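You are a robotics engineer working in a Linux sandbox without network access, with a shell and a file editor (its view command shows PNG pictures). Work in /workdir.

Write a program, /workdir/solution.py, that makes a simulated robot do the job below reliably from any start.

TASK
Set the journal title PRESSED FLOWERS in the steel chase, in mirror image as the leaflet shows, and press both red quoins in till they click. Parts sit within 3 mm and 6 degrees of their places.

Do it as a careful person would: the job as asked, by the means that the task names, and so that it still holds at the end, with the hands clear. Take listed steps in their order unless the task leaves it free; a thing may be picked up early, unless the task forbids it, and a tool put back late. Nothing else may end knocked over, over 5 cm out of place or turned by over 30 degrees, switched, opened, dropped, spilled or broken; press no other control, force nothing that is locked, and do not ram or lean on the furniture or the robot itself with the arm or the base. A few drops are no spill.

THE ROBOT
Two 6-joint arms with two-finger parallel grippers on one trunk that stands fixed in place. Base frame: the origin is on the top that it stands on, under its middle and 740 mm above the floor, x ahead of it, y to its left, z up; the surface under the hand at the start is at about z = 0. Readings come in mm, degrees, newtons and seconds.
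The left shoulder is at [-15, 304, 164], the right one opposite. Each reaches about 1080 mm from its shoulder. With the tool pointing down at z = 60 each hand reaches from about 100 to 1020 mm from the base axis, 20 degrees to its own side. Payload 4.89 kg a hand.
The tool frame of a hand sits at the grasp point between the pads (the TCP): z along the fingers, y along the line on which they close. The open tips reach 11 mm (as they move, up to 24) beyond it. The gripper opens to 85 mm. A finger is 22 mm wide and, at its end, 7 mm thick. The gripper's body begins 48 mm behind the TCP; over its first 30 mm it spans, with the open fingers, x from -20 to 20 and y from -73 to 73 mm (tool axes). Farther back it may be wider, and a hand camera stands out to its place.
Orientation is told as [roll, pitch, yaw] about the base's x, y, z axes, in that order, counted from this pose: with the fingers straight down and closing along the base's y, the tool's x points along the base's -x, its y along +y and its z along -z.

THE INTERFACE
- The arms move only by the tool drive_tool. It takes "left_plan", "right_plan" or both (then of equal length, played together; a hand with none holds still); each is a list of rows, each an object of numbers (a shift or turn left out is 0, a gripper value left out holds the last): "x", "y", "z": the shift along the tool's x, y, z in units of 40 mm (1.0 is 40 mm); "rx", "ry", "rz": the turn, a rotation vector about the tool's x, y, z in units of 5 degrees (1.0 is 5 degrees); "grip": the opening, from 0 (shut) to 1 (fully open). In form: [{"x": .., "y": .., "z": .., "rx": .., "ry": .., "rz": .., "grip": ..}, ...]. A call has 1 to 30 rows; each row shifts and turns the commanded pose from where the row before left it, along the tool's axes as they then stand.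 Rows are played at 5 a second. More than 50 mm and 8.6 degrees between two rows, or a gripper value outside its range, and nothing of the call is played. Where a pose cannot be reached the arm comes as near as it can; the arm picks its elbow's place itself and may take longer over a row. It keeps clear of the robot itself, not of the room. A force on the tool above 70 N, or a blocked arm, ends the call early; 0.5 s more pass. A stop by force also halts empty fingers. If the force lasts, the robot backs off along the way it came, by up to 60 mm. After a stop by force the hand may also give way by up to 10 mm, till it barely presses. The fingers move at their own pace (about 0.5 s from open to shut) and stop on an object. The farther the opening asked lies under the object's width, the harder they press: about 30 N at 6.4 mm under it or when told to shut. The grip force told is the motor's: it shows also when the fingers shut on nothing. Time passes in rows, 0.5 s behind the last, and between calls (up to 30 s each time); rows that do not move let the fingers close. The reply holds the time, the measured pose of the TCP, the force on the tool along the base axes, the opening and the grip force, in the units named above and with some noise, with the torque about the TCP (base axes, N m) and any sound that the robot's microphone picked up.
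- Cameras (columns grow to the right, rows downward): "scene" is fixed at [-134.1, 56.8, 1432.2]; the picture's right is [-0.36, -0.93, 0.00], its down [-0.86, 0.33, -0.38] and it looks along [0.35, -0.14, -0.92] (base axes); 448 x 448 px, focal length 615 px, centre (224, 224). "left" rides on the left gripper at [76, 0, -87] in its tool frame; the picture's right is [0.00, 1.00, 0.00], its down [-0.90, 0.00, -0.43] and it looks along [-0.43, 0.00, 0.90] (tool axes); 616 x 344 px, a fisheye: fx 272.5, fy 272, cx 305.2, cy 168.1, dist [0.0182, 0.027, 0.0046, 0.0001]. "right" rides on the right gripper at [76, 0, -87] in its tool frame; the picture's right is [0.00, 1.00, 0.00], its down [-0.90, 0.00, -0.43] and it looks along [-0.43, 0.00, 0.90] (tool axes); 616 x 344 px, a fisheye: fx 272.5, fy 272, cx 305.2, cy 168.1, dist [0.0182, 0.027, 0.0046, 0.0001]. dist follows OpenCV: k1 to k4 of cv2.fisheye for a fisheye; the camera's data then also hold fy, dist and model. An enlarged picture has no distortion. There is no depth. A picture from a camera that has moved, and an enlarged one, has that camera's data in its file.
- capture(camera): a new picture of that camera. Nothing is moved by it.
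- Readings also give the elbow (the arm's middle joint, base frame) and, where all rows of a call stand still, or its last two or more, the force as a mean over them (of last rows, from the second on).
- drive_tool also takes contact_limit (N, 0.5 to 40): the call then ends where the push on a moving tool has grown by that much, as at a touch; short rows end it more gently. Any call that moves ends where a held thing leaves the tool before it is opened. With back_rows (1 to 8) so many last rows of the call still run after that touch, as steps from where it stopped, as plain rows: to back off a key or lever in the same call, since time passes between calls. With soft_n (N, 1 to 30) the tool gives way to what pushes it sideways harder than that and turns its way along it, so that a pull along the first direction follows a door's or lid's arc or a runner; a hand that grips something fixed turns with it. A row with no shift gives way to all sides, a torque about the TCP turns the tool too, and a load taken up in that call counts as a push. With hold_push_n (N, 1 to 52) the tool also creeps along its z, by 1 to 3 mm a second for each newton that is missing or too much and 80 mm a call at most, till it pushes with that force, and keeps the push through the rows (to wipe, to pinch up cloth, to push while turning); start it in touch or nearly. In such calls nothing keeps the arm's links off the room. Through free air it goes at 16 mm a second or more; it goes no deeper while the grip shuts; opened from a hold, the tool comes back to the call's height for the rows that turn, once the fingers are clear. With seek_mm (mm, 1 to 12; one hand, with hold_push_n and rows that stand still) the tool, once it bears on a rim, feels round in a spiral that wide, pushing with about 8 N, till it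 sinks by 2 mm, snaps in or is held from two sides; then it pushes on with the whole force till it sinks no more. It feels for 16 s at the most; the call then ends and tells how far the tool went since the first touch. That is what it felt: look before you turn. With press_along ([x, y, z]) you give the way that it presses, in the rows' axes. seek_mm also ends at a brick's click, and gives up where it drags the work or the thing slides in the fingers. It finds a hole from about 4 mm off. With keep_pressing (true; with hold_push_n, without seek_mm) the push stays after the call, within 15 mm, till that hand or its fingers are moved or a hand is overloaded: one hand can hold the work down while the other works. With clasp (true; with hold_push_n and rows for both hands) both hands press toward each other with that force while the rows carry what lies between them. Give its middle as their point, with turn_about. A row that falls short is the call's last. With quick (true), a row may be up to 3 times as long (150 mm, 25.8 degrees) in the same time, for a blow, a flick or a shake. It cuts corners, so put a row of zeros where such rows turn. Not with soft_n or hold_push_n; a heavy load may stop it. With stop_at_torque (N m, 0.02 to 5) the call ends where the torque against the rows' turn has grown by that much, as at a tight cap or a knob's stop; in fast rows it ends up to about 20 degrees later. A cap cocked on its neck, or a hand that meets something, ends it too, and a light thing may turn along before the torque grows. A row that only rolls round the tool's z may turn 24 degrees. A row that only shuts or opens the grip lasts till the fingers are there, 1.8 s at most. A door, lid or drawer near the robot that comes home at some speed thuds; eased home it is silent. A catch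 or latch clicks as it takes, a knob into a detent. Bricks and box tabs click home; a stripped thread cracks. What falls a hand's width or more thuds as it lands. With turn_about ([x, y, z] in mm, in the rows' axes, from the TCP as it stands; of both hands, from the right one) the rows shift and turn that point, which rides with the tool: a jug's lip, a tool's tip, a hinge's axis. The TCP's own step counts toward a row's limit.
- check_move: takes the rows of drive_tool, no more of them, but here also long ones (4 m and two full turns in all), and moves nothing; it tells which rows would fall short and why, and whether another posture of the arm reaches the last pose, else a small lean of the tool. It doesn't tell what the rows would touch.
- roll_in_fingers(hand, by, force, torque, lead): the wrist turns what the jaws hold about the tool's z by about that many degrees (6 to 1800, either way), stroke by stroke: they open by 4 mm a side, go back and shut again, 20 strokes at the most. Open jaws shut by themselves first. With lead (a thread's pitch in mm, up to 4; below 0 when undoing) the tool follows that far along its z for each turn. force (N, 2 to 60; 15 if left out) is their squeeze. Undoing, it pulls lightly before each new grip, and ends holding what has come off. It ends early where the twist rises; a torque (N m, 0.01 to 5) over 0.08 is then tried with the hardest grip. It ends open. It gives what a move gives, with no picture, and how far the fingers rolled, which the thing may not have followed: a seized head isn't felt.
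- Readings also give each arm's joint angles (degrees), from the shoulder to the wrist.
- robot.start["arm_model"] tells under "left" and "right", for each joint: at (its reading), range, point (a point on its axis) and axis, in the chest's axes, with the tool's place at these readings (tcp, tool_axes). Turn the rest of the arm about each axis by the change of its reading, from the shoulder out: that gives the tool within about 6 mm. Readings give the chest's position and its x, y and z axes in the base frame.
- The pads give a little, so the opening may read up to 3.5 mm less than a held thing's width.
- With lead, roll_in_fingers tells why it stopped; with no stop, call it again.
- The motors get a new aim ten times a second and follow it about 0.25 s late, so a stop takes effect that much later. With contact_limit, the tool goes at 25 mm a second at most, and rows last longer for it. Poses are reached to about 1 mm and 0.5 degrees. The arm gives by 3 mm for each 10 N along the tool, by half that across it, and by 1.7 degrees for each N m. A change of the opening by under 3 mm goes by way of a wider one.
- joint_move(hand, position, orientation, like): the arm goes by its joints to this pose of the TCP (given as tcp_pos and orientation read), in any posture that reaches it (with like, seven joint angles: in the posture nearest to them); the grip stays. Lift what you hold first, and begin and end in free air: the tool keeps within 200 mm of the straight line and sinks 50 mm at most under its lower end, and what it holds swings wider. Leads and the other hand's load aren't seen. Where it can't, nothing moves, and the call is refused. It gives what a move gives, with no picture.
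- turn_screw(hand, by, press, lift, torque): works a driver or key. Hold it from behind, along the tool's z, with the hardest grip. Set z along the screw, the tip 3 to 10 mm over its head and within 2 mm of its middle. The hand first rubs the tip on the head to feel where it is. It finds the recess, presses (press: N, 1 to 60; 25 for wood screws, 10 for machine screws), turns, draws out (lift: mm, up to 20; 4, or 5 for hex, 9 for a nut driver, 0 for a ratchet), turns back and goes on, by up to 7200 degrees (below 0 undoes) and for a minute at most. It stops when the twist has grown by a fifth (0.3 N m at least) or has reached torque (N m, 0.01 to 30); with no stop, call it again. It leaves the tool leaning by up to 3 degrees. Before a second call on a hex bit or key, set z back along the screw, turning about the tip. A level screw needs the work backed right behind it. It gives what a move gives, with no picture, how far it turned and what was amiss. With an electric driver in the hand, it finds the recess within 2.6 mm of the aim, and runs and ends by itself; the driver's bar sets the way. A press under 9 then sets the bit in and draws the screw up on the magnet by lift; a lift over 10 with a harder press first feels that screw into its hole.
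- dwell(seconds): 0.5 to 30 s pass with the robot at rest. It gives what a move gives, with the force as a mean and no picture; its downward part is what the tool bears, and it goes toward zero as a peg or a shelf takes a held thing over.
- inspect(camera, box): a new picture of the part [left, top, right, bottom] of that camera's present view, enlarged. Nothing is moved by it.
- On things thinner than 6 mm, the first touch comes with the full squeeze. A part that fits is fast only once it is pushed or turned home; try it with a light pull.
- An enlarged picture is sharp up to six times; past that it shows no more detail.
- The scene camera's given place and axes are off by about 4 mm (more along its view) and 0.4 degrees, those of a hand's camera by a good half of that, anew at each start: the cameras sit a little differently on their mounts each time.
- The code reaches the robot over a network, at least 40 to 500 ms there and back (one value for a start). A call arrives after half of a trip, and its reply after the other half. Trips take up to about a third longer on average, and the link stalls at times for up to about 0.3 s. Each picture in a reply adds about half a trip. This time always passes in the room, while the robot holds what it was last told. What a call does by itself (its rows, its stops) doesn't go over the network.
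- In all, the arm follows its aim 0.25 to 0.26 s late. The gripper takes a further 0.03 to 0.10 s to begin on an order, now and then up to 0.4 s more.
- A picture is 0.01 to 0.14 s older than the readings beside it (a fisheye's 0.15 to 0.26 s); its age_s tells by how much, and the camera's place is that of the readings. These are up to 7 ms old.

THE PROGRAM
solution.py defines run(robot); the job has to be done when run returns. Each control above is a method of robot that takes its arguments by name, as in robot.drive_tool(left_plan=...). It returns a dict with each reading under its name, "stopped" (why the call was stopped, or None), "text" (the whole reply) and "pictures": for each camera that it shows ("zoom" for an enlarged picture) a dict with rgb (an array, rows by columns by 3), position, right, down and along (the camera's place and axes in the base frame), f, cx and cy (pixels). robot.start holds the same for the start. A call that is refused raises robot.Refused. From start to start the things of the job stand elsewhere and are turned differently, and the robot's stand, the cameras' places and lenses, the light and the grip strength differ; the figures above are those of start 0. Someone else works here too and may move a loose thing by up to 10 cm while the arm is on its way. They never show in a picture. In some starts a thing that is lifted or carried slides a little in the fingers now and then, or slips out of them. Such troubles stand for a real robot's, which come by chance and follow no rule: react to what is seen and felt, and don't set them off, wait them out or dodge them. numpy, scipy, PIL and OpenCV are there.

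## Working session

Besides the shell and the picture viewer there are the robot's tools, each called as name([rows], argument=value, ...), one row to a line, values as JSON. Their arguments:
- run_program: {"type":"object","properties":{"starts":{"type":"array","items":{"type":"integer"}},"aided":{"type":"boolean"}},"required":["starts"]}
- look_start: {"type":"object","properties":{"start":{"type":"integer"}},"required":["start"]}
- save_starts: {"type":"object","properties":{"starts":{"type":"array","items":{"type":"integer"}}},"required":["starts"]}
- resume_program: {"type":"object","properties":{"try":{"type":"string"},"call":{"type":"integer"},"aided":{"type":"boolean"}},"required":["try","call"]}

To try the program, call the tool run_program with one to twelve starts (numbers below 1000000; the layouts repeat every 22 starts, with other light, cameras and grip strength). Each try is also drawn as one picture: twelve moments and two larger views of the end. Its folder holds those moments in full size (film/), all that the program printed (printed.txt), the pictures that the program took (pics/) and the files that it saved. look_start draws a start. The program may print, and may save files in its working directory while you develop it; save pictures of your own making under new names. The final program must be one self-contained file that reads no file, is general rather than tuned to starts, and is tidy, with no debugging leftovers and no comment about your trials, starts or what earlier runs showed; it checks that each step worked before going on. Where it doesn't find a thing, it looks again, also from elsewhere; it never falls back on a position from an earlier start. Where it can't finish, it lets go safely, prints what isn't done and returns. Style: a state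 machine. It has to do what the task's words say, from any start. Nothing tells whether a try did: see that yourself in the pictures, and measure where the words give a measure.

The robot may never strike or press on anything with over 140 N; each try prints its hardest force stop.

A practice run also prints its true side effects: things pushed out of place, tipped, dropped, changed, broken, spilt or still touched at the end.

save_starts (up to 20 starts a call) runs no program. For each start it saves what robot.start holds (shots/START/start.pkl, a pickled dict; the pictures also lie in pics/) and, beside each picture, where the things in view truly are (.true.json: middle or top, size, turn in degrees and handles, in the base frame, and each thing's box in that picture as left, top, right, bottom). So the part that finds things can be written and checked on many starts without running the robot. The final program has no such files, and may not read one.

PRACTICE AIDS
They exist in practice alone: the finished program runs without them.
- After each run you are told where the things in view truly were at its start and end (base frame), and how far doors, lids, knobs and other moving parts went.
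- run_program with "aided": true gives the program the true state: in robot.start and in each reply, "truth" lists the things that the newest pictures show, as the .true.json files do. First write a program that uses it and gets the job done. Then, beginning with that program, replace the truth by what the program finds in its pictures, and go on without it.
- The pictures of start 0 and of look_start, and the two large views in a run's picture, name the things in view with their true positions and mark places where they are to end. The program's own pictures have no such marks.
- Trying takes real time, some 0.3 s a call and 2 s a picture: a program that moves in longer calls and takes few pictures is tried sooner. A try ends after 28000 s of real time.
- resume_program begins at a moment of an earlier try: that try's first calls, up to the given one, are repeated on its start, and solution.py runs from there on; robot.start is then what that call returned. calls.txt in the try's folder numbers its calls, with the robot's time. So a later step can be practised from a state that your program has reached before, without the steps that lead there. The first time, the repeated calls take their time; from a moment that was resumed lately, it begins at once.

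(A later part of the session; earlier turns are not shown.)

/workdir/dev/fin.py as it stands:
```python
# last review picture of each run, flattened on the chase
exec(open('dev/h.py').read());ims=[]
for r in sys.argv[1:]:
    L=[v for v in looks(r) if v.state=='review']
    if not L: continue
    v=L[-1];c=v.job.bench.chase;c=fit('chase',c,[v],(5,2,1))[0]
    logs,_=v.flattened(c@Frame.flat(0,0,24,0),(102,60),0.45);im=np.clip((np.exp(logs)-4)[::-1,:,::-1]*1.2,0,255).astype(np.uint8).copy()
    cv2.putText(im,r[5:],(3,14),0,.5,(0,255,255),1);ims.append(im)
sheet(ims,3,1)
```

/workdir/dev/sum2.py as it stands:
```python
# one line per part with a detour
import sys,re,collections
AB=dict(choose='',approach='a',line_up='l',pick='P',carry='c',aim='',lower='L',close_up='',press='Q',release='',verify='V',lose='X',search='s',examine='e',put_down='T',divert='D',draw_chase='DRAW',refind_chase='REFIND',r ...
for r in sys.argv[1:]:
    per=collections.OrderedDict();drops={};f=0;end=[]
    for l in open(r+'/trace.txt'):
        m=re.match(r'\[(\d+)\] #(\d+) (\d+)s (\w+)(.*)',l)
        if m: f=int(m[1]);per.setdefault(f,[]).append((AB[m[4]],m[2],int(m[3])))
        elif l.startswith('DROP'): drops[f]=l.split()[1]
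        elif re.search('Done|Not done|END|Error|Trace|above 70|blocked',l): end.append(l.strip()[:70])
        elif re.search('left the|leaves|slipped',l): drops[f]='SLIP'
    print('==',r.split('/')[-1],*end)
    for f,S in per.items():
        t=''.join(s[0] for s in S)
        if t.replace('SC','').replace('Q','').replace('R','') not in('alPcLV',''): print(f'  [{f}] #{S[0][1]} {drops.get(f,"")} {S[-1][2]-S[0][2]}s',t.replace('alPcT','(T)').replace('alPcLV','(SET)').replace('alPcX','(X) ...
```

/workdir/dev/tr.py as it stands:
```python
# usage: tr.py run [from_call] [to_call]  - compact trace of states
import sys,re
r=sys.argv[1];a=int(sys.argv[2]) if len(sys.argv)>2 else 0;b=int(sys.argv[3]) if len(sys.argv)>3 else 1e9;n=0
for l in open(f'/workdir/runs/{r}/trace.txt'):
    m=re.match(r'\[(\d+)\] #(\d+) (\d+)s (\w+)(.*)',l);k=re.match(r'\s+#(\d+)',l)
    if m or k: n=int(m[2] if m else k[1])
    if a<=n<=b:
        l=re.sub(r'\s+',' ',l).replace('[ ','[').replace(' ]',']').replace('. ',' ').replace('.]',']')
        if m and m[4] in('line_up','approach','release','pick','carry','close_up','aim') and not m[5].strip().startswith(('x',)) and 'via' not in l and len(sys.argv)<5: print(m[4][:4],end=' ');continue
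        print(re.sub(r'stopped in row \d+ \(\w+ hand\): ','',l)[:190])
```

run_program(starts=[113,114,115,116,117,118,119,120,121,122,123,124])

```text
start 113: the program ran to its end; ended at 750 s after 552 calls; force stops 0; side effects: none; picture: runs/031_start113/film.png
truly, at the start (base frame, mm): steel chase middle [300.0, 10.0, 7.0], turned -90.0 degrees; letter p block middle [214.0, 87.0, 12.0], turned -15.0 degrees; letter r block middle [172.0, 42.0, 12.0], turned 73.0 degrees; letter e block middle [429.0, -72.0, 12.0], turned -57.0 degrees; letter s block middle [110.0, -62.0, 12.0], turned 120.0 degrees; letter s block middle [146.0, -136.0, 12.0], turned -109.0 degrees; letter e block middle [309.0, 176.0, 18.0], turned 76.0 degrees; letter d block middle [413.0, -18.0, 12.0], turned -88.0 degrees; wide spacer block middle [425.0, 58.0, 10.0], turned -146.0 degrees; letter f block middle [283.0, 374.0, 12.0], turned -164.0 degrees; letter l block middle [414.0, 114.0, 12.0], turned 7.0 degrees; letter o block middle [124.0, -10.0, 12.0], turned 1.0 degrees; letter w block middle [223.0, -227.0, 18.0], turned 45.0 degrees; letter e block middle [106.0, 252.0, 12.0], turned 66.0 degrees; letter r block middle [130.0, 79.0, 12.0], turned 164.0 degrees; letter s block middle [516.0, -261.0, 12.0], turned -147.0 degrees
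truly, at the end (base frame, mm): steel chase middle [299.0, 9.0, 7.0], turned -90.0 degrees; letter p block middle [325.0, -58.0, 16.0], turned -90.0 degrees; letter r block middle [325.0, -41.0, 16.0], turned -90.0 degrees; letter e block middle [324.0, 25.0, 16.0], turned -90.0 degrees; letter s block middle [274.0, 50.0, 16.0], turned -90.0 degrees; letter s block middle [324.0, -7.0, 16.0], turned -90.0 degrees; letter e block middle [325.0, -23.0, 16.0], turned -90.0 degrees; letter d block middle [324.0, 43.0, 16.0], turned -90.0 degrees; wide spacer block middle [325.0, 62.0, 14.0], turned -90.0 degrees; letter f block middle [275.0, -59.0, 16.0], turned -90.0 degrees; letter l block middle [274.0, -44.0, 16.0], turned -90.0 degrees; letter o block middle [275.0, -27.0, 16.0], turned 90.0 degrees; letter w block middle [274.0, -5.0, 16.0], turned -90.0 degrees; letter e block middle [275.0, 15.0, 16.0], turned -90.0 degrees; letter r block middle [274.0, 33.0, 16.0], turned -90.0 degrees; letter s block middle [324.0, 9.0, 16.0], turned -90.0 degrees
Done. 
END filled 18 real 891s

start 114: the program ran to its end; ended at 835 s after 588 calls; force stops 0; side effects: none; picture: runs/031_start114/film.png
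truly, at the start (base frame, mm): steel chase middle [300.0, -90.0, 7.0], turned -90.0 degrees; letter p block middle [129.0, 214.0, 12.0], turned 127.0 degrees; letter r block middle [179.0, -218.0, 12.0], turned 42.0 degrees; letter e block middle [145.0, 42.0, 12.0], turned -169.0 degrees; letter s block middle [411.0, -130.0, 12.0], turned -171.0 degrees; letter s block middle [298.0, -280.0, 18.0], turned 62.0 degrees; letter e block middle [63.0, 234.0, 12.0], turned 113.0 degrees; letter d block middle [121.0, 124.0, 12.0], turned -101.0 degrees; wide spacer block middle [144.0, -17.0, 10.0], turned -145.0 degrees; letter f block middle [389.0, 19.0, 12.0], turned 123.0 degrees; letter l block middle [314.0, 126.0, 18.0], turned 72.0 degrees; letter o block middle [430.0, -75.0, 12.0], turned -33.0 degrees; letter w block middle [146.0, -280.0, 12.0], turned 0.0 degrees; letter e block middle [474.0, 195.0, 12.0], turned -106.0 degrees; letter r block middle [348.0, 300.0, 12.0], turned 92.0 degrees; letter s block middle [492.0, -485.0, 12.0], turned 83.0 degrees
truly, at the end (base frame, mm): steel chase middle [300.0, -90.0, 7.0], turned -90.0 degrees; letter p block middle [325.0, -158.0, 16.0], turned -90.0 degrees; letter r block middle [274.0, -67.0, 16.0], turned -90.0 degrees; letter e block middle [325.0, -123.0, 16.0], turned -90.0 degrees; letter s block middle [325.0, -107.0, 16.0], turned -90.0 degrees; letter s block middle [275.0, -50.0, 16.0], turned -90.0 degrees; letter e block middle [275.0, -84.0, 16.0], turned -90.0 degrees; letter d block middle [325.0, -57.0, 16.0], turned -90.0 degrees; wide spacer block middle [325.0, -38.0, 14.0], turned -90.0 degrees; letter f block middle [275.0, -159.0, 16.0], turned -90.0 degrees; letter l block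 middle [275.0, -143.0, 16.0], turned -90.0 degrees; letter o block middle [275.0, -126.0, 16.0], turned -90.0 degrees; letter w block middle [275.0, -104.0, 16.0], turned -90.0 degrees; letter e block middle [324.0, -75.0, 16.0], turned -90.0 degrees; letter r block middle [325.0, -140.0, 16.0], turned -90.0 degrees; letter s block middle [325.0, -91.0, 16.0], turned -90.0 degrees
Done. 
END filled 18 real 970s

start 115: the program ran to its end; ended at 872 s after 595 calls; force stops 0; side effects: none; picture: runs/031_start115/film.png
truly, at the start (base frame, mm): steel chase middle [195.0, -128.0, 7.0], turned 101.0 degrees; letter p block middle [445.0, -188.0, 12.0], turned -123.0 degrees; letter r block middle [524.0, -375.0, 12.0], turned -126.0 degrees; letter e block middle [101.0, 202.0, 12.0], turned -81.0 degrees; letter s block middle [254.0, -287.0, 18.0], turned -166.0 degrees; letter s block middle [73.0, -261.0, 12.0], turned 119.0 degrees; letter e block middle [265.0, 14.0, 12.0], turned -30.0 degrees; letter d block middle [386.0, 15.0, 12.0], turned 38.0 degrees; wide spacer block middle [390.0, -57.0, 10.0], turned 26.0 degrees; letter f block middle [373.0, -154.0, 12.0], turned 16.0 degrees; letter l block middle [347.0, 118.0, 18.0], turned -104.0 degrees; letter o block middle [321.0, 15.0, 12.0], turned -148.0 degrees; letter w block middle [317.0, -203.0, 12.0], turned -80.0 degrees; letter e block middle [198.0, 44.0, 12.0], turned -51.0 degrees; letter r block middle [446.0, 37.0, 12.0], turned -18.0 degrees; letter s block middle [443.0, -275.0, 12.0], turned 57.0 degrees
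truly, at the end (base frame, mm): steel chase middle [194.0, -129.0, 7.0], turned 101.0 degrees; letter p block middle [157.0, -67.0, 16.0], turned 101.0 degrees; letter r block middle [160.0, -84.0, 16.0], turned 101.0 degrees; letter e block middle [219.0, -130.0, 16.0], turned 101.0 degrees; letter s block middle [170.0, -133.0, 16.0], turned 101.0 degrees; letter s block middle [226.0, -164.0, 16.0], turned 101.0 degrees; letter e block middle [163.0, -101.0, 16.0], turned 101.0 degrees; letter d block middle [175.0, -166.0, 16.0], turned 101.0 degrees; wide spacer block middle [179.0, -185.0, 14.0], turned 101.0 degrees; letter f block middle [205.0, -57.0, 16.0], turned 101.0 degrees; letter l block middle [209.0, -72.0, 16.0], turned 101.0 degrees; letter o block middle [212.0, -89.0, 16.0], turned -79.0 degrees; letter w block middle [216.0, -110.0, 16.0], turned 101.0 degrees; letter e block middle [173.0, -149.0, 16.0], turned 101.0 degrees; letter r block middle [223.0, -147.0, 16.0], turned 101.0 degrees; letter s block middle [166.0, -117.0, 16.0], turned 101.0 degrees
Done. 
END filled 18 real 981s

start 116: the program ran to its end; ended at 778 s after 556 calls; force stops 0; side effects: none; picture: runs/031_start116/film.png
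truly, at the start (base frame, mm): steel chase middle [194.0, 19.0, 7.0], turned -99.0 degrees; letter p block middle [328.0, 80.0, 12.0], turned 173.0 degrees; letter r block middle [215.0, -331.0, 18.0], turned -19.0 degrees; letter e block middle [374.0, 109.0, 12.0], turned 68.0 degrees; letter s block middle [368.0, -20.0, 12.0], turned 21.0 degrees; letter s block middle [284.0, -350.0, 18.0], turned 163.0 degrees; letter e block middle [425.0, 101.0, 12.0], turned 166.0 degrees; letter d block middle [325.0, 29.0, 12.0], turned 163.0 degrees; wide spacer block middle [513.0, -299.0, 10.0], turned -54.0 degrees; letter f block middle [445.0, 157.0, 12.0], turned -98.0 degrees; letter l block middle [306.0, 399.0, 12.0], turned 84.0 degrees; letter o block middle [385.0, 389.0, 12.0], turned 165.0 degrees; letter w block middle [309.0, -62.0, 12.0], turned 135.0 degrees; letter e block middle [216.0, 197.0, 18.0], turned -29.0 degrees; letter r block middle [406.0, 27.0, 12.0], turned -52.0 degrees; letter s block middle [430.0, -41.0, 12.0], turned -155.0 degrees
truly, at the end (base frame, mm): steel chase middle [208.0, 19.0, 7.0], turned -99.0 degrees; letter p block middle [222.0, -51.0, 16.0], turned -99.0 degrees; letter r block middle [188.0, 46.0, 16.0], turned -99.0 degrees; letter e block middle [228.0, -17.0, 16.0], turned -99.0 degrees; letter s block middle [230.0, -1.0, 16.0], turned -99.0 degrees; letter s block middle [190.0, 63.0, 16.0], turned -99.0 degrees; letter e block middle [236.0, 31.0, 16.0], turned -99.0 degrees; letter d block middle [239.0, 48.0, 16.0], turned -99.0 degrees; wide spacer block middle [241.0, 67.0, 14.0], turned -100.0 degrees; letter f block middle [173.0, -44.0, 16.0], turned -99.0 degrees; letter l block middle [175.0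, -29.0, 16.0], turned -99.0 degrees; letter o block middle [178.0, -12.0, 16.0], turned -99.0 degrees; letter w block middle [182.0, 9.0, 16.0], turned -99.0 degrees; letter e block middle [184.0, 29.0, 16.0], turned -99.0 degrees; letter r block middle [225.0, -34.0, 16.0], turned -99.0 degrees; letter s block middle [233.0, 15.0, 16.0], turned -99.0 degrees
Done. 
END filled 18 real 935s

start 117: the program ran to its end; ended at 816 s after 527 calls; force stops 0; side effects: none; picture: runs/031_start117/film.png
truly, at the start (base frame, mm): steel chase middle [300.0, 10.0, 7.0], turned -90.0 degrees; letter p block middle [211.0, 53.0, 12.0], turned -101.0 degrees; letter r block middle [500.0, -300.0, 12.0], turned 14.0 degrees; letter e block middle [277.0, 261.0, 18.0], turned -144.0 degrees; letter s block middle [55.0, -235.0, 12.0], turned 110.0 degrees; letter s block middle [283.0, -400.0, 12.0], turned -7.0 degrees; letter e block middle [399.0, 69.0, 12.0], turned 134.0 degrees; letter d block middle [384.0, -82.0, 12.0], turned -179.0 degrees; wide spacer block middle [209.0, 116.0, 10.0], turned -155.0 degrees; letter f block middle [130.0, 259.0, 12.0], turned -41.0 degrees; letter l block middle [109.0, 167.0, 12.0], turned -4.0 degrees; letter o block middle [121.0, 111.0, 12.0], turned -7.0 degrees; letter w block middle [400.0, -11.0, 12.0], turned 77.0 degrees; letter e block middle [440.0, 35.0, 12.0], turned 164.0 degrees; letter r block middle [365.0, 377.0, 12.0], turned -172.0 degrees; letter s block middle [183.0, -45.0, 12.0], turned -121.0 degrees
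truly, at the end (base frame, mm): steel chase middle [300.0, 10.0, 7.0], turned -90.0 degrees; letter p block middle [325.0, -58.0, 16.0], turned -90.0 degrees; letter r block middle [275.0, 33.0, 16.0], turned -90.0 degrees; letter e block middle [325.0, -23.0, 16.0], turned -90.0 degrees; letter s block middle [325.0, 9.0, 16.0], turned -90.0 degrees; letter s block middle [274.0, 50.0, 16.0], turned -90.0 degrees; letter e block middle [324.0, 25.0, 16.0], turned -90.0 degrees; letter d block middle [325.0, 43.0, 16.0], turned -90.0 degrees; wide spacer block middle [325.0, 62.0, 14.0], turned -90.0 degrees; letter f block middle [275.0, -59.0, 16.0], turned -90.0 degrees; letter l block middle [274.0, -43.0, 16.0], turned -90.0 degrees; letter o block middle [274.0, -26.0, 16.0], turned -90.0 degrees; letter w block middle [275.0, -4.0, 16.0], turned -90.0 degrees; letter e block middle [274.0, 16.0, 16.0], turned -90.0 degrees; letter r block middle [324.0, -40.0, 16.0], turned -90.0 degrees; letter s block middle [325.0, -7.0, 16.0], turned -90.0 degrees
Done. 
END filled 18 real 932s

start 118: the program ran to its end; ended at 1016 s after 667 calls; force stops 0; side effects: none; picture: runs/031_start118/film.png
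truly, at the start (base frame, mm): steel chase middle [317.0, -86.0, 7.0], turned -87.0 degrees; letter p block middle [253.0, -214.0, 12.0], turned -38.0 degrees; letter r block middle [305.0, -531.0, 12.0], turned -147.0 degrees; letter e block middle [394.0, 290.0, 12.0], turned -117.0 degrees; letter s block middle [381.0, -214.0, 12.0], turned -180.0 degrees; letter s block middle [427.0, -243.0, 12.0], turned 172.0 degrees; letter e block middle [204.0, -135.0, 12.0], turned 86.0 degrees; letter d block middle [440.0, 6.0, 12.0], turned 2.0 degrees; wide spacer block middle [437.0, -83.0, 10.0], turned 104.0 degrees; letter f block middle [237.0, 150.0, 18.0], turned 38.0 degrees; letter l block middle [211.0, 280.0, 12.0], turned -24.0 degrees; letter o block middle [449.0, 109.0, 12.0], turned -151.0 degrees; letter w block middle [387.0, -424.0, 18.0], turned -114.0 degrees; letter e block middle [82.0, 14.0, 12.0], turned 140.0 degrees; letter r block middle [182.0, -54.0, 12.0], turned -94.0 degrees; letter s block middle [443.0, -328.0, 8.0], turned 34.0 degrees
truly, at the end (base frame, mm): steel chase middle [317.0, -87.0, 7.0], turned -87.0 degrees; letter p block middle [346.0, -153.0, 16.0], turned -87.0 degrees; letter r block middle [291.0, -65.0, 16.0], turned -87.0 degrees; letter e block middle [344.0, -119.0, 16.0], turned -87.0 degrees; letter s block middle [342.0, -86.0, 16.0], turned -87.0 degrees; letter s block middle [343.0, -102.0, 16.0], turned -87.0 degrees; letter e block middle [341.0, -70.0, 16.0], turned -87.0 degrees; letter d block middle [340.0, -53.0, 16.0], turned -87.0 degrees; wide spacer block middle [339.0, -34.0, 14.0], turned 93.0 degrees; letter f block middle [296.0, -157.0, 16.0], turned -87.0 degrees; letter l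 block middle [295.0, -141.0, 16.0], turned -87.0 degrees; letter o block middle [294.0, -124.0, 16.0], turned -87.0 degrees; letter w block middle [292.0, -102.0, 16.0], turned -87.0 degrees; letter e block middle [292.0, -82.0, 16.0], turned -87.0 degrees; letter r block middle [345.0, -136.0, 16.0], turned -87.0 degrees; letter s block middle [290.0, -48.0, 16.0], turned -87.0 degrees
Done. 
END filled 18 real 1087s

start 119: the program ran to its end; ended at 907 s after 663 calls; force stops 0; side effects: none; picture: runs/031_start119/film.png
truly, at the start (base frame, mm): steel chase middle [327.0, -88.0, 7.0], turned -179.0 degrees; letter p block middle [366.0, 127.0, 12.0], turned -17.0 degrees; letter r block middle [274.0, -190.0, 18.0], turned -109.0 degrees; letter e block middle [162.0, 61.0, 12.0], turned -89.0 degrees; letter s block middle [183.0, -50.0, 12.0], turned 77.0 degrees; letter s block middle [230.0, -323.0, 18.0], turned -92.0 degrees; letter e block middle [176.0, 4.0, 12.0], turned 69.0 degrees; letter d block middle [322.0, 120.0, 12.0], turned 87.0 degrees; wide spacer block middle [120.0, -106.0, 10.0], turned 68.0 degrees; letter f block middle [218.0, 31.0, 12.0], turned 86.0 degrees; letter l block middle [132.0, 18.0, 12.0], turned 123.0 degrees; letter o block middle [276.0, 43.0, 12.0], turned 36.0 degrees; letter w block middle [298.0, -381.0, 12.0], turned -91.0 degrees; letter e block middle [112.0, 249.0, 12.0], turned 109.0 degrees; letter r block middle [465.0, 370.0, 12.0], turned 146.0 degrees; letter s block middle [205.0, -424.0, 12.0], turned -70.0 degrees
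truly, at the end (base frame, mm): steel chase middle [325.0, -87.0, 7.0], turned -180.0 degrees; letter p block middle [257.0, -112.0, 16.0], turned -180.0 degrees; letter r block middle [348.0, -62.0, 16.0], turned -180.0 degrees; letter e block middle [292.0, -113.0, 16.0], turned -180.0 degrees; letter s block middle [308.0, -112.0, 16.0], turned -180.0 degrees; letter s block middle [324.0, -112.0, 16.0], turned -180.0 degrees; letter e block middle [340.0, -112.0, 16.0], turned -180.0 degrees; letter d block middle [358.0, -112.0, 16.0], turned -179.0 degrees; wide spacer block middle [377.0, -112.0, 14.0], turned 0.0 degrees; letter f block middle [256.0, -63.0, 16.0], turned -180.0 degrees; letter l block middle [271.0, -62.0, 16.0], turned -180.0 degrees; letter o block middle [289.0, -63.0, 16.0], turned 0.0 degrees; letter w block middle [310.0, -63.0, 16.0], turned -180.0 degrees; letter e block middle [331.0, -62.0, 16.0], turned -180.0 degrees; letter r block middle [275.0, -112.0, 16.0], turned -180.0 degrees; letter s block middle [365.0, -62.0, 16.0], turned -180.0 degrees
Done. 
END filled 18 real 1052s

start 120: the program ran to its end; ended at 837 s after 636 calls; force stops 0; side effects: none; picture: runs/031_start120/film.png
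truly, at the start (base frame, mm): steel chase middle [259.0, 46.0, 7.0], turned -91.0 degrees; letter p block middle [42.0, 220.0, 12.0], turned -98.0 degrees; letter r block middle [149.0, -37.0, 12.0], turned -61.0 degrees; letter e block middle [147.0, 174.0, 12.0], turned 44.0 degrees; letter s block middle [285.0, -372.0, 12.0], turned 115.0 degrees; letter s block middle [394.0, -77.0, 12.0], turned -157.0 degrees; letter e block middle [387.0, 213.0, 12.0], turned -25.0 degrees; letter d block middle [366.0, -3.0, 12.0], turned -176.0 degrees; wide spacer block middle [269.0, -83.0, 10.0], turned 27.0 degrees; letter f block middle [49.0, 160.0, 12.0], turned -152.0 degrees; letter l block middle [315.0, 279.0, 18.0], turned 97.0 degrees; letter o block middle [394.0, 370.0, 12.0], turned 1.0 degrees; letter w block middle [233.0, -215.0, 18.0], turned 145.0 degrees; letter e block middle [301.0, 376.0, 18.0], turned -90.0 degrees; letter r block middle [89.0, 87.0, 12.0], turned -73.0 degrees; letter s block middle [324.0, -133.0, 18.0], turned 170.0 degrees
truly, at the end (base frame, mm): steel chase middle [259.0, 46.0, 7.0], turned -91.0 degrees; letter p block middle [284.0, -22.0, 16.0], turned -91.0 degrees; letter r block middle [284.0, -5.0, 16.0], turned -91.0 degrees; letter e block middle [284.0, 13.0, 16.0], turned -91.0 degrees; letter s block middle [234.0, 87.0, 16.0], turned -91.0 degrees; letter s block middle [284.0, 45.0, 16.0], turned -90.0 degrees; letter e block middle [285.0, 61.0, 16.0], turned -91.0 degrees; letter d block middle [284.0, 80.0, 16.0], turned -91.0 degrees; wide spacer block middle [285.0, 98.0, 14.0], turned 89.0 degrees; letter f block middle [233.0, -22.0, 16.0], turned -91.0 degrees; letter l block middle [233.0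, -7.0, 16.0], turned -91.0 degrees; letter o block middle [234.0, 10.0, 16.0], turned 89.0 degrees; letter w block middle [234.0, 32.0, 16.0], turned -91.0 degrees; letter e block middle [235.0, 52.0, 16.0], turned -91.0 degrees; letter r block middle [235.0, 70.0, 16.0], turned -91.0 degrees; letter s block middle [284.0, 29.0, 16.0], turned -91.0 degrees
Done. 
END filled 18 real 968s

start 121: the program ran to its end; ended at 702 s after 553 calls; force stops 0; side effects: none; picture: runs/031_start121/film.png
truly, at the start (base frame, mm): steel chase middle [300.0, 10.0, 7.0], turned -90.0 degrees; letter p block middle [441.0, 98.0, 12.0], turned -150.0 degrees; letter r block middle [431.0, -204.0, 12.0], turned -27.0 degrees; letter e block middle [406.0, -78.0, 12.0], turned 140.0 degrees; letter s block middle [320.0, -152.0, 12.0], turned 95.0 degrees; letter s block middle [351.0, -412.0, 12.0], turned 130.0 degrees; letter e block middle [225.0, 291.0, 18.0], turned 88.0 degrees; letter d block middle [445.0, 156.0, 12.0], turned -175.0 degrees; wide spacer block middle [237.0, -131.0, 10.0], turned 176.0 degrees; letter f block middle [407.0, 30.0, 12.0], turned -45.0 degrees; letter l block middle [207.0, 72.0, 12.0], turned -10.0 degrees; letter o block middle [374.0, 133.0, 12.0], turned 47.0 degrees; letter w block middle [257.0, -222.0, 18.0], turned -60.0 degrees; letter e block middle [442.0, 232.0, 12.0], turned 152.0 degrees; letter r block middle [151.0, 22.0, 12.0], turned 72.0 degrees; letter s block middle [448.0, -268.0, 12.0], turned -125.0 degrees
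truly, at the end (base frame, mm): steel chase middle [299.0, 6.0, 7.0], turned -91.0 degrees; letter p block middle [323.0, -62.0, 16.0], turned -91.0 degrees; letter r block middle [323.0, -44.0, 16.0], turned -91.0 degrees; letter e block middle [323.0, -27.0, 16.0], turned -91.0 degrees; letter s block middle [324.0, 5.0, 16.0], turned -91.0 degrees; letter s block middle [274.0, 47.0, 16.0], turned -91.0 degrees; letter e block middle [274.0, 13.0, 16.0], turned -91.0 degrees; letter d block middle [325.0, 39.0, 16.0], turned -91.0 degrees; wide spacer block middle [325.0, 58.0, 14.0], turned 89.0 degrees; letter f block middle [272.0, -62.0, 16.0], turned -91.0 degrees; letter l block middle [273.0, -47.0, 16.0], turned -91.0 degrees; letter o block middle [273.0, -29.0, 16.0], turned 89.0 degrees; letter w block middle [274.0, -8.0, 16.0], turned -91.0 degrees; letter e block middle [324.0, 21.0, 16.0], turned -91.0 degrees; letter r block middle [274.0, 30.0, 16.0], turned -91.0 degrees; letter s block middle [324.0, -11.0, 16.0], turned -91.0 degrees
Done. 
END filled 18 real 842s

start 122: the program ran to its end; ended at 779 s after 631 calls; force stops 0; side effects: none; picture: runs/031_start122/film.png
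truly, at the start (base frame, mm): steel chase middle [268.0, 55.0, 7.0], turned -4.0 degrees; letter p block middle [338.0, 248.0, 18.0], turned -117.0 degrees; letter r block middle [224.0, -115.0, 12.0], turned -58.0 degrees; letter e block middle [333.0, 390.0, 12.0], turned -65.0 degrees; letter s block middle [316.0, -108.0, 12.0], turned 99.0 degrees; letter s block middle [248.0, -199.0, 18.0], turned 33.0 degrees; letter e block middle [265.0, 297.0, 18.0], turned 135.0 degrees; letter d block middle [237.0, 191.0, 18.0], turned -13.0 degrees; wide spacer block middle [204.0, -304.0, 16.0], turned 61.0 degrees; letter f block middle [128.0, 223.0, 12.0], turned 170.0 degrees; letter l block middle [421.0, 37.0, 12.0], turned -68.0 degrees; letter o block middle [135.0, 2.0, 12.0], turned 57.0 degrees; letter w block middle [450.0, -257.0, 12.0], turned -7.0 degrees; letter e block middle [410.0, -41.0, 12.0], turned -14.0 degrees; letter r block middle [195.0, -77.0, 12.0], turned -67.0 degrees; letter s block middle [239.0, -51.0, 12.0], turned -111.0 degrees
truly, at the end (base frame, mm): steel chase middle [268.0, 55.0, 7.0], turned -4.0 degrees; letter p block middle [337.0, 75.0, 16.0], turned -4.0 degrees; letter r block middle [243.0, 31.0, 16.0], turned -4.0 degrees; letter e block middle [303.0, 77.0, 16.0], turned -5.0 degrees; letter s block middle [271.0, 80.0, 16.0], turned -5.0 degrees; letter s block middle [226.0, 32.0, 16.0], turned -3.0 degrees; letter e block middle [260.0, 30.0, 16.0], turned -4.0 degrees; letter d block middle [236.0, 82.0, 16.0], turned -4.0 degrees; wide spacer block middle [218.0, 83.0, 14.0], turned -5.0 degrees; letter f block middle [335.0, 24.0, 16.0], turned -4.0 degrees; letter l block middle [320.0, 26.0, 16.0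], turned -4.0 degrees; letter o block middle [302.0, 27.0, 16.0], turned -4.0 degrees; letter w block middle [281.0, 28.0, 16.0], turned -4.0 degrees; letter e block middle [254.0, 81.0, 16.0], turned -5.0 degrees; letter r block middle [320.0, 76.0, 16.0], turned -4.0 degrees; letter s block middle [287.0, 78.0, 16.0], turned -5.0 degrees
Done. 
END filled 18 real 955s

start 123: the program ran to its end; ended at 776 s after 591 calls; force stops 0; side effects: none; picture: runs/031_start123/film.png
truly, at the start (base frame, mm): steel chase middle [301.0, -88.0, 7.0], turned 96.0 degrees; letter p block middle [432.0, 192.0, 12.0], turned 35.0 degrees; letter r block middle [226.0, -366.0, 18.0], turned -41.0 degrees; letter e block middle [279.0, 294.0, 12.0], turned 95.0 degrees; letter s block middle [317.0, -499.0, 12.0], turned 0.0 degrees; letter s block middle [365.0, -352.0, 18.0], turned -150.0 degrees; letter e block middle [100.0, 65.0, 12.0], turned -60.0 degrees; letter d block middle [190.0, 12.0, 12.0], turned -66.0 degrees; wide spacer block middle [198.0, -35.0, 10.0], turned -161.0 degrees; letter f block middle [296.0, 67.0, 18.0], turned -1.0 degrees; letter l block middle [227.0, 70.0, 18.0], turned -107.0 degrees; letter o block middle [117.0, 157.0, 12.0], turned -35.0 degrees; letter w block middle [261.0, -421.0, 18.0], turned -5.0 degrees; letter e block middle [356.0, 307.0, 12.0], turned 8.0 degrees; letter r block middle [294.0, 219.0, 18.0], turned -43.0 degrees; letter s block middle [443.0, -383.0, 12.0], turned -27.0 degrees
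truly, at the end (base frame, mm): steel chase middle [301.0, -88.0, 7.0], turned 96.0 degrees; letter p block middle [269.0, -24.0, 16.0], turned 96.0 degrees; letter r block middle [329.0, -109.0, 16.0], turned 97.0 degrees; letter e block middle [273.0, -58.0, 16.0], turned 96.0 degrees; letter s block middle [330.0, -126.0, 16.0], turned 96.0 degrees; letter s block middle [277.0, -90.0, 16.0], turned 96.0 degrees; letter e block middle [326.0, -92.0, 16.0], turned 96.0 degrees; letter d block middle [280.0, -124.0, 16.0], turned 96.0 degrees; wide spacer block middle [282.0, -142.0, 14.0], turned -84.0 degrees; letter f block middle [318.0, -17.0, 16.0], turned 96.0 degrees; letter l block middle [320.0, -33.0, 16.0], turned 96.0 degrees; letter o block middle [322.0, -50.0, 16.0], turned -84.0 degrees; letter w block middle [324.0, -71.0, 16.0], turned 96.0 degrees; letter e block middle [278.0, -106.0, 16.0], turned 96.0 degrees; letter r block middle [271.0, -41.0, 16.0], turned 96.0 degrees; letter s block middle [274.0, -74.0, 16.0], turned 96.0 degrees
Done. 
END filled 18 real 953s

start 124: the program ran to its end; ended at 861 s after 589 calls; force stops 0; side effects: none; picture: runs/031_start124/film.png
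truly, at the start (base frame, mm): steel chase middle [264.0, 63.0, 7.0], turned -89.0 degrees; letter p block middle [420.0, 363.0, 12.0], turned -95.0 degrees; letter r block middle [435.0, -285.0, 12.0], turned 111.0 degrees; letter e block middle [356.0, 118.0, 12.0], turned -70.0 degrees; letter s block middle [133.0, -37.0, 12.0], turned 171.0 degrees; letter s block middle [100.0, -150.0, 12.0], turned -105.0 degrees; letter e block middle [210.0, 245.0, 18.0], turned -173.0 degrees; letter d block middle [208.0, 187.0, 12.0], turned 3.0 degrees; wide spacer block middle [367.0, -17.0, 10.0], turned -57.0 degrees; letter f block middle [390.0, 173.0, 12.0], turned -150.0 degrees; letter l block middle [142.0, 125.0, 12.0], turned 116.0 degrees; letter o block middle [287.0, 366.0, 18.0], turned 180.0 degrees; letter w block middle [386.0, 74.0, 12.0], turned -51.0 degrees; letter e block middle [176.0, -21.0, 12.0], turned -13.0 degrees; letter r block middle [332.0, 264.0, 18.0], turned 31.0 degrees; letter s block middle [224.0, -142.0, 18.0], turned -173.0 degrees
truly, at the end (base frame, mm): steel chase middle [264.0, 63.0, 7.0], turned -89.0 degrees; letter p block middle [290.0, -4.0, 16.0], turned -89.0 degrees; letter r block middle [238.0, 86.0, 16.0], turned -89.0 degrees; letter e block middle [289.0, 30.0, 16.0], turned -89.0 degrees; letter s block middle [238.0, 103.0, 16.0], turned -89.0 degrees; letter s block middle [290.0, 47.0, 16.0], turned -89.0 degrees; letter e block middle [238.0, 69.0, 16.0], turned -89.0 degrees; letter d block middle [288.0, 97.0, 16.0], turned -89.0 degrees; wide spacer block middle [287.0, 115.0, 14.0], turned -89.0 degrees; letter f block middle [240.0, -6.0, 16.0], turned -89.0 degrees; letter l block middle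 [239.0, 9.0, 16.0], turned -89.0 degrees; letter o block middle [239.0, 26.0, 16.0], turned -89.0 degrees; letter w block middle [239.0, 48.0, 16.0], turned -89.0 degrees; letter e block middle [289.0, 79.0, 16.0], turned -89.0 degrees; letter r block middle [290.0, 13.0, 16.0], turned -89.0 degrees; letter s block middle [289.0, 63.0, 16.0], turned -89.0 degrees
Done. 
END filled 18 real 973s
```

```bash
cd /workdir; python3 dev/sum2.py runs/031_* | cut -c1-200; for r in runs/031_*; do echo $r $(grep -o "heard: [a-z, ]*" $r/trace.txt | tr '\n' ';') $(grep " press off" $r/trace.txt | sed 's/.*F\[/F[/'); done; python3 dev/fin.py runs/031_*
```

```text
== 031_start113 Done. END filled 18 real 891s
  [8] #233  61s (T)(SET)
  [10] #298  53s (T)(SET)
  [12] #358  58s (T)(SET)
  [14] #420  52s (T)(SET)
== 031_start114 Done. END filled 18 real 970s
  [0] #0  142s SCas(SET)
  [9] #285  44s e(SET)
  [11] #339  67s (T)(SET)
  [13] #405  59s (T)(SET)
  [15] #472  63s (T)(SET)
== 031_start115 Done. END filled 18 real 981s
  [8] #244  89s alPal(T)(SET)
  [9] #302  41s e(SET)
  [14] #423  74s (T)(SET)
  [17] #531  70s (T)alPcLQV
== 031_start116 Done. END filled 18 real 935s
  [0] #0  132s SCDRAW(SET)
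  [13] #377  65s (T)(SET)
  [17] #496  68s (T)alPcLQV
== 031_start117 Done. END filled 18 real 932s
  [8] #232  69s (T)(SET)
  [14] #379  57s (T)(SET)
  [17] #468  76s (T)alPcLQV
== 031_start118 Done. END filled 18 real 1087s
  [9] #275  73s (T)(SET)
  [12] #366  71s (T)(SET)
  [14] #432  140s e(T)(T)(SET)
  [15] #530  61s alP(SET)
  [17] #605  79s (T)alPcLQV
== 031_start119 Done. END filled 18 real 1052s
  [4] #158  69s (T)(SET)
  [9] #305  55s (T)(SET)
  [12] #396  61s (T)(SET)
  [14] #462  61s (T)(SET)
  [15] #506  81s (T)(SET)
  [17] #601  71s (T)alPcLQV
== 031_start120 Done. END filled 18 real 968s
  [13] #394  64s (T)(SET)
  [14] #440  68s (T)(SET)
  [15] #487  66s (T)(SET)
  [17] #574  69s (T)alPcLQV
== 031_start121 Done. END filled 18 real 842s
  [12] #348  66s (T)(SET)
  [13] #397  56s (T)(SET)
== 031_start122 Done. END filled 18 real 955s
  [7] #221  65s (T)(SET)
  [8] #277  55s (T)(SET)
  [10] #337  49s (T)(SET)
  [17] #535  98s al(T)(T)alPcLQV
== 031_start123 Done. END filled 18 real 953s
  [11] #325  59s (T)(SET)
  [12] #369  58s (T)(SET)
  [13] #411  60s (T)(SET)
  [15] #476  60s (T)(SET)
== 031_start124 Done. END filled 18 real 973s
  [10] #289  93s alPXs(T)(SET)
  [12] #372  89s alPalP(T)(SET)
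  [14] #456  66s (T)(SET)
runs/031_start113 heard: snap;heard: snap; F[ 0.9 -1.5 2.6] F[ 4.1 -0.2 6. ]
runs/031_start114 heard: snap;heard: snap; F[-0.8 -0.9 6.5] F[-2.7 0.1 5.3]
runs/031_start115 heard: snap;heard: snap; F[-0.53 2.45 5.7 ] F[-1.55 6.11 6.8 ]
runs/031_start116 heard: snap;heard: snap; F[ 0.72 -0.08 2.7 ] F[ 2.2 -0.46 5.6 ]
runs/031_start117 heard: snap;heard: snap; F[ 0.9 -0.1 5.7] F[6.1 0.11 6. ]
runs/031_start118 heard: snap;heard: snap; F[-3.14 -0.76 4.8 ] F[-2.37 -1.28 5.8 ]
runs/031_start119 heard: snap;heard: snap; F[ 0.5 -0.2 2.7] F[ 1. -1.9 3.6]
runs/031_start120 heard: snap;heard: snap; F[ 0.65 -2.89 3.1 ] F[ 4.26 -3.64 15.3 ]
runs/031_start121 heard: snap;heard: snap; F[-1.68 -1.14 4.4 ] F[ 5.32 -0.91 8.9 ]
runs/031_start122 heard: snap;heard: snap; F[-1.6 -1.43 4.7 ] F[-1.65 -4.74 6.5 ]
runs/031_start123 heard: snap;heard: snap; F[-5.98 0.47 5.3 ] F[-3.14 -2.87 5.3 ]
runs/031_start124 heard: snap;heard: snap; F[ 5.15 -2.59 5.4 ] F[ 1.92 -4.83 7.9 ]
```

View /workdir/dev/v.png

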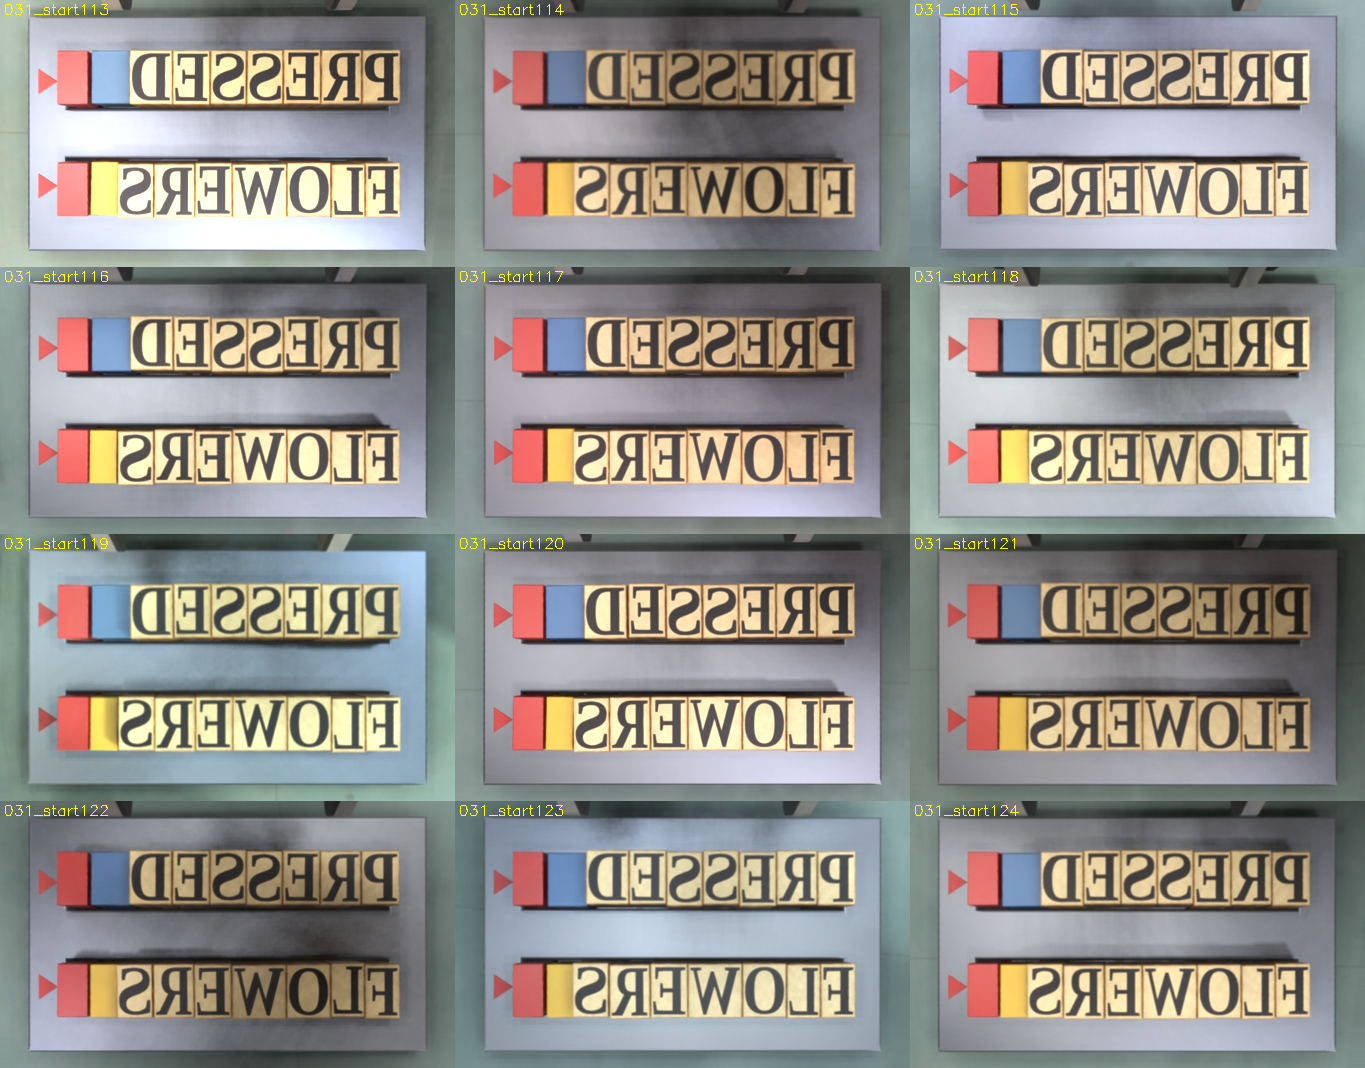

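```bash
cd /workdir && python3 dev/tr.py 031_start124 289 312; python3 dev/tr.py 031_start124 372 410; python3 dev/tr.py 031_start115 244 275; python3 dev/tr.py 031_start118 530 556;  python3 dev/tr.py 031_start114 60 82
```

```text
[10] #289 422s choose O [286.11 366.07 17.5] s0.98 left [0 0 -0] op36.0 
appr line pick [10] #299 439s lose 
[10] #300 442s search | 
[10] #304 442s choose O [206.75 335.6 17.5] s0.98 left [0 -12 175] op36.0 via [130 160 11.5] 
appr [10] #307 449s line_up O [206.12 335.89 17.5] s0.77 left [0 -12 175] op36.0 via [130 160 11.5] 
pick  held s0.98 d[0.99 -1.22 -1.77] rot[-0 -0.15 -0.33] 
[12] #372 546s choose E [209.4 244.96 17.5] s0.97 left [0 0 -172] op36.0 
appr line pick [12] #381 559s choose E [208.68 245.23 17.5] s0.90 left [0 0 8] op36.0 
appr line pick [12] #390 574s choose E [210.07 245.16 17.5] s0.84 left [0 0 -82] op28.5 via [130 160 11.5] 
appr [12] #393 578s line_up E [209.02 244.43 17.5] s0.89 left [0 0 -82] op28.5 via [130 160 11.5] 
pick  held s0.98 d[1.3 -0.04 -1.87] rot[-0 0.43 -0.42] 
carr  #406 touch pos [130.4, 153.9, 37.0] F [0.3, -0.5, -0.6] op 16.4 
[12] #403 603s put_down | 
[12] #410 603s choose E [129.72 159.57 11.5] s0.80 left [0 0 -180] op36.0 
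appr [8] #244 355s choose F [371.93 -154.63 11.5] s0.94 right [0 0 16] op36.0 
appr line  #249 touch pos [368.3, -155.1, 46.1] F [0.6, 0.8, 0.8] op 35.9 
pick [8] #250 365s choose F [372.02 -154.2 11.5] s0.91 left [0 0 16] op36.0 
appr [8] #257 377s line_up F [371.95 -154.24 11.5] s0.92 right [0 0 -74] op27.5 via [310 -60 11.5] 
appr [8] #263 388s line_up F [371.77 -154.96 11.5] s0.92 right [0 0 -74] op27.5 via [310 -60 11.5] 
pick  held s0.95 d[0.49 -0.31 -0.96] rot[0 1.21 -0.55] 
carr  #275 touch pos [310.1, -59.1, 36.1] F [0.5, -0.2, 0.2] op 15.8 
[8] #272 412s put_down | thin@[210.9 -196.3 17.5]up[0 0 1]s0.76 
[15] #530 822s choose narrow spacer [138.35 -196.28 10] s0.96 right [0 0 -44] op36.0 
appr line pick [15] #545 841s choose narrow spacer [138.67 -196.38 10] s0.91 right [0 0 137] op36.0 
appr line pick  held s0.80 d[1 -0.53 -1.8] rot[-0 0 -0.33] 
[0] #60 73s choose P [128.64 214.07 11.5] s0.96 right [0 12 217] op29.0 via [150 180 11.5] 
appr [0] #66 114s search | thin@[-215.6 13.6 17.5]up[0 0 1]s0.78 
[0] #70 114s choose P [164.5 153.93 11.5] s0.88 right [0 0 -52] op36.0 
appr line pick  held s0.99 d[-1.32 -0.09 -0.75] rot[-0 -0.06 0.07] 
carr aim [0] #81 138s lower off [-0.35 0.18 0.86] F[-0.3 0.1 1.1] 
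```

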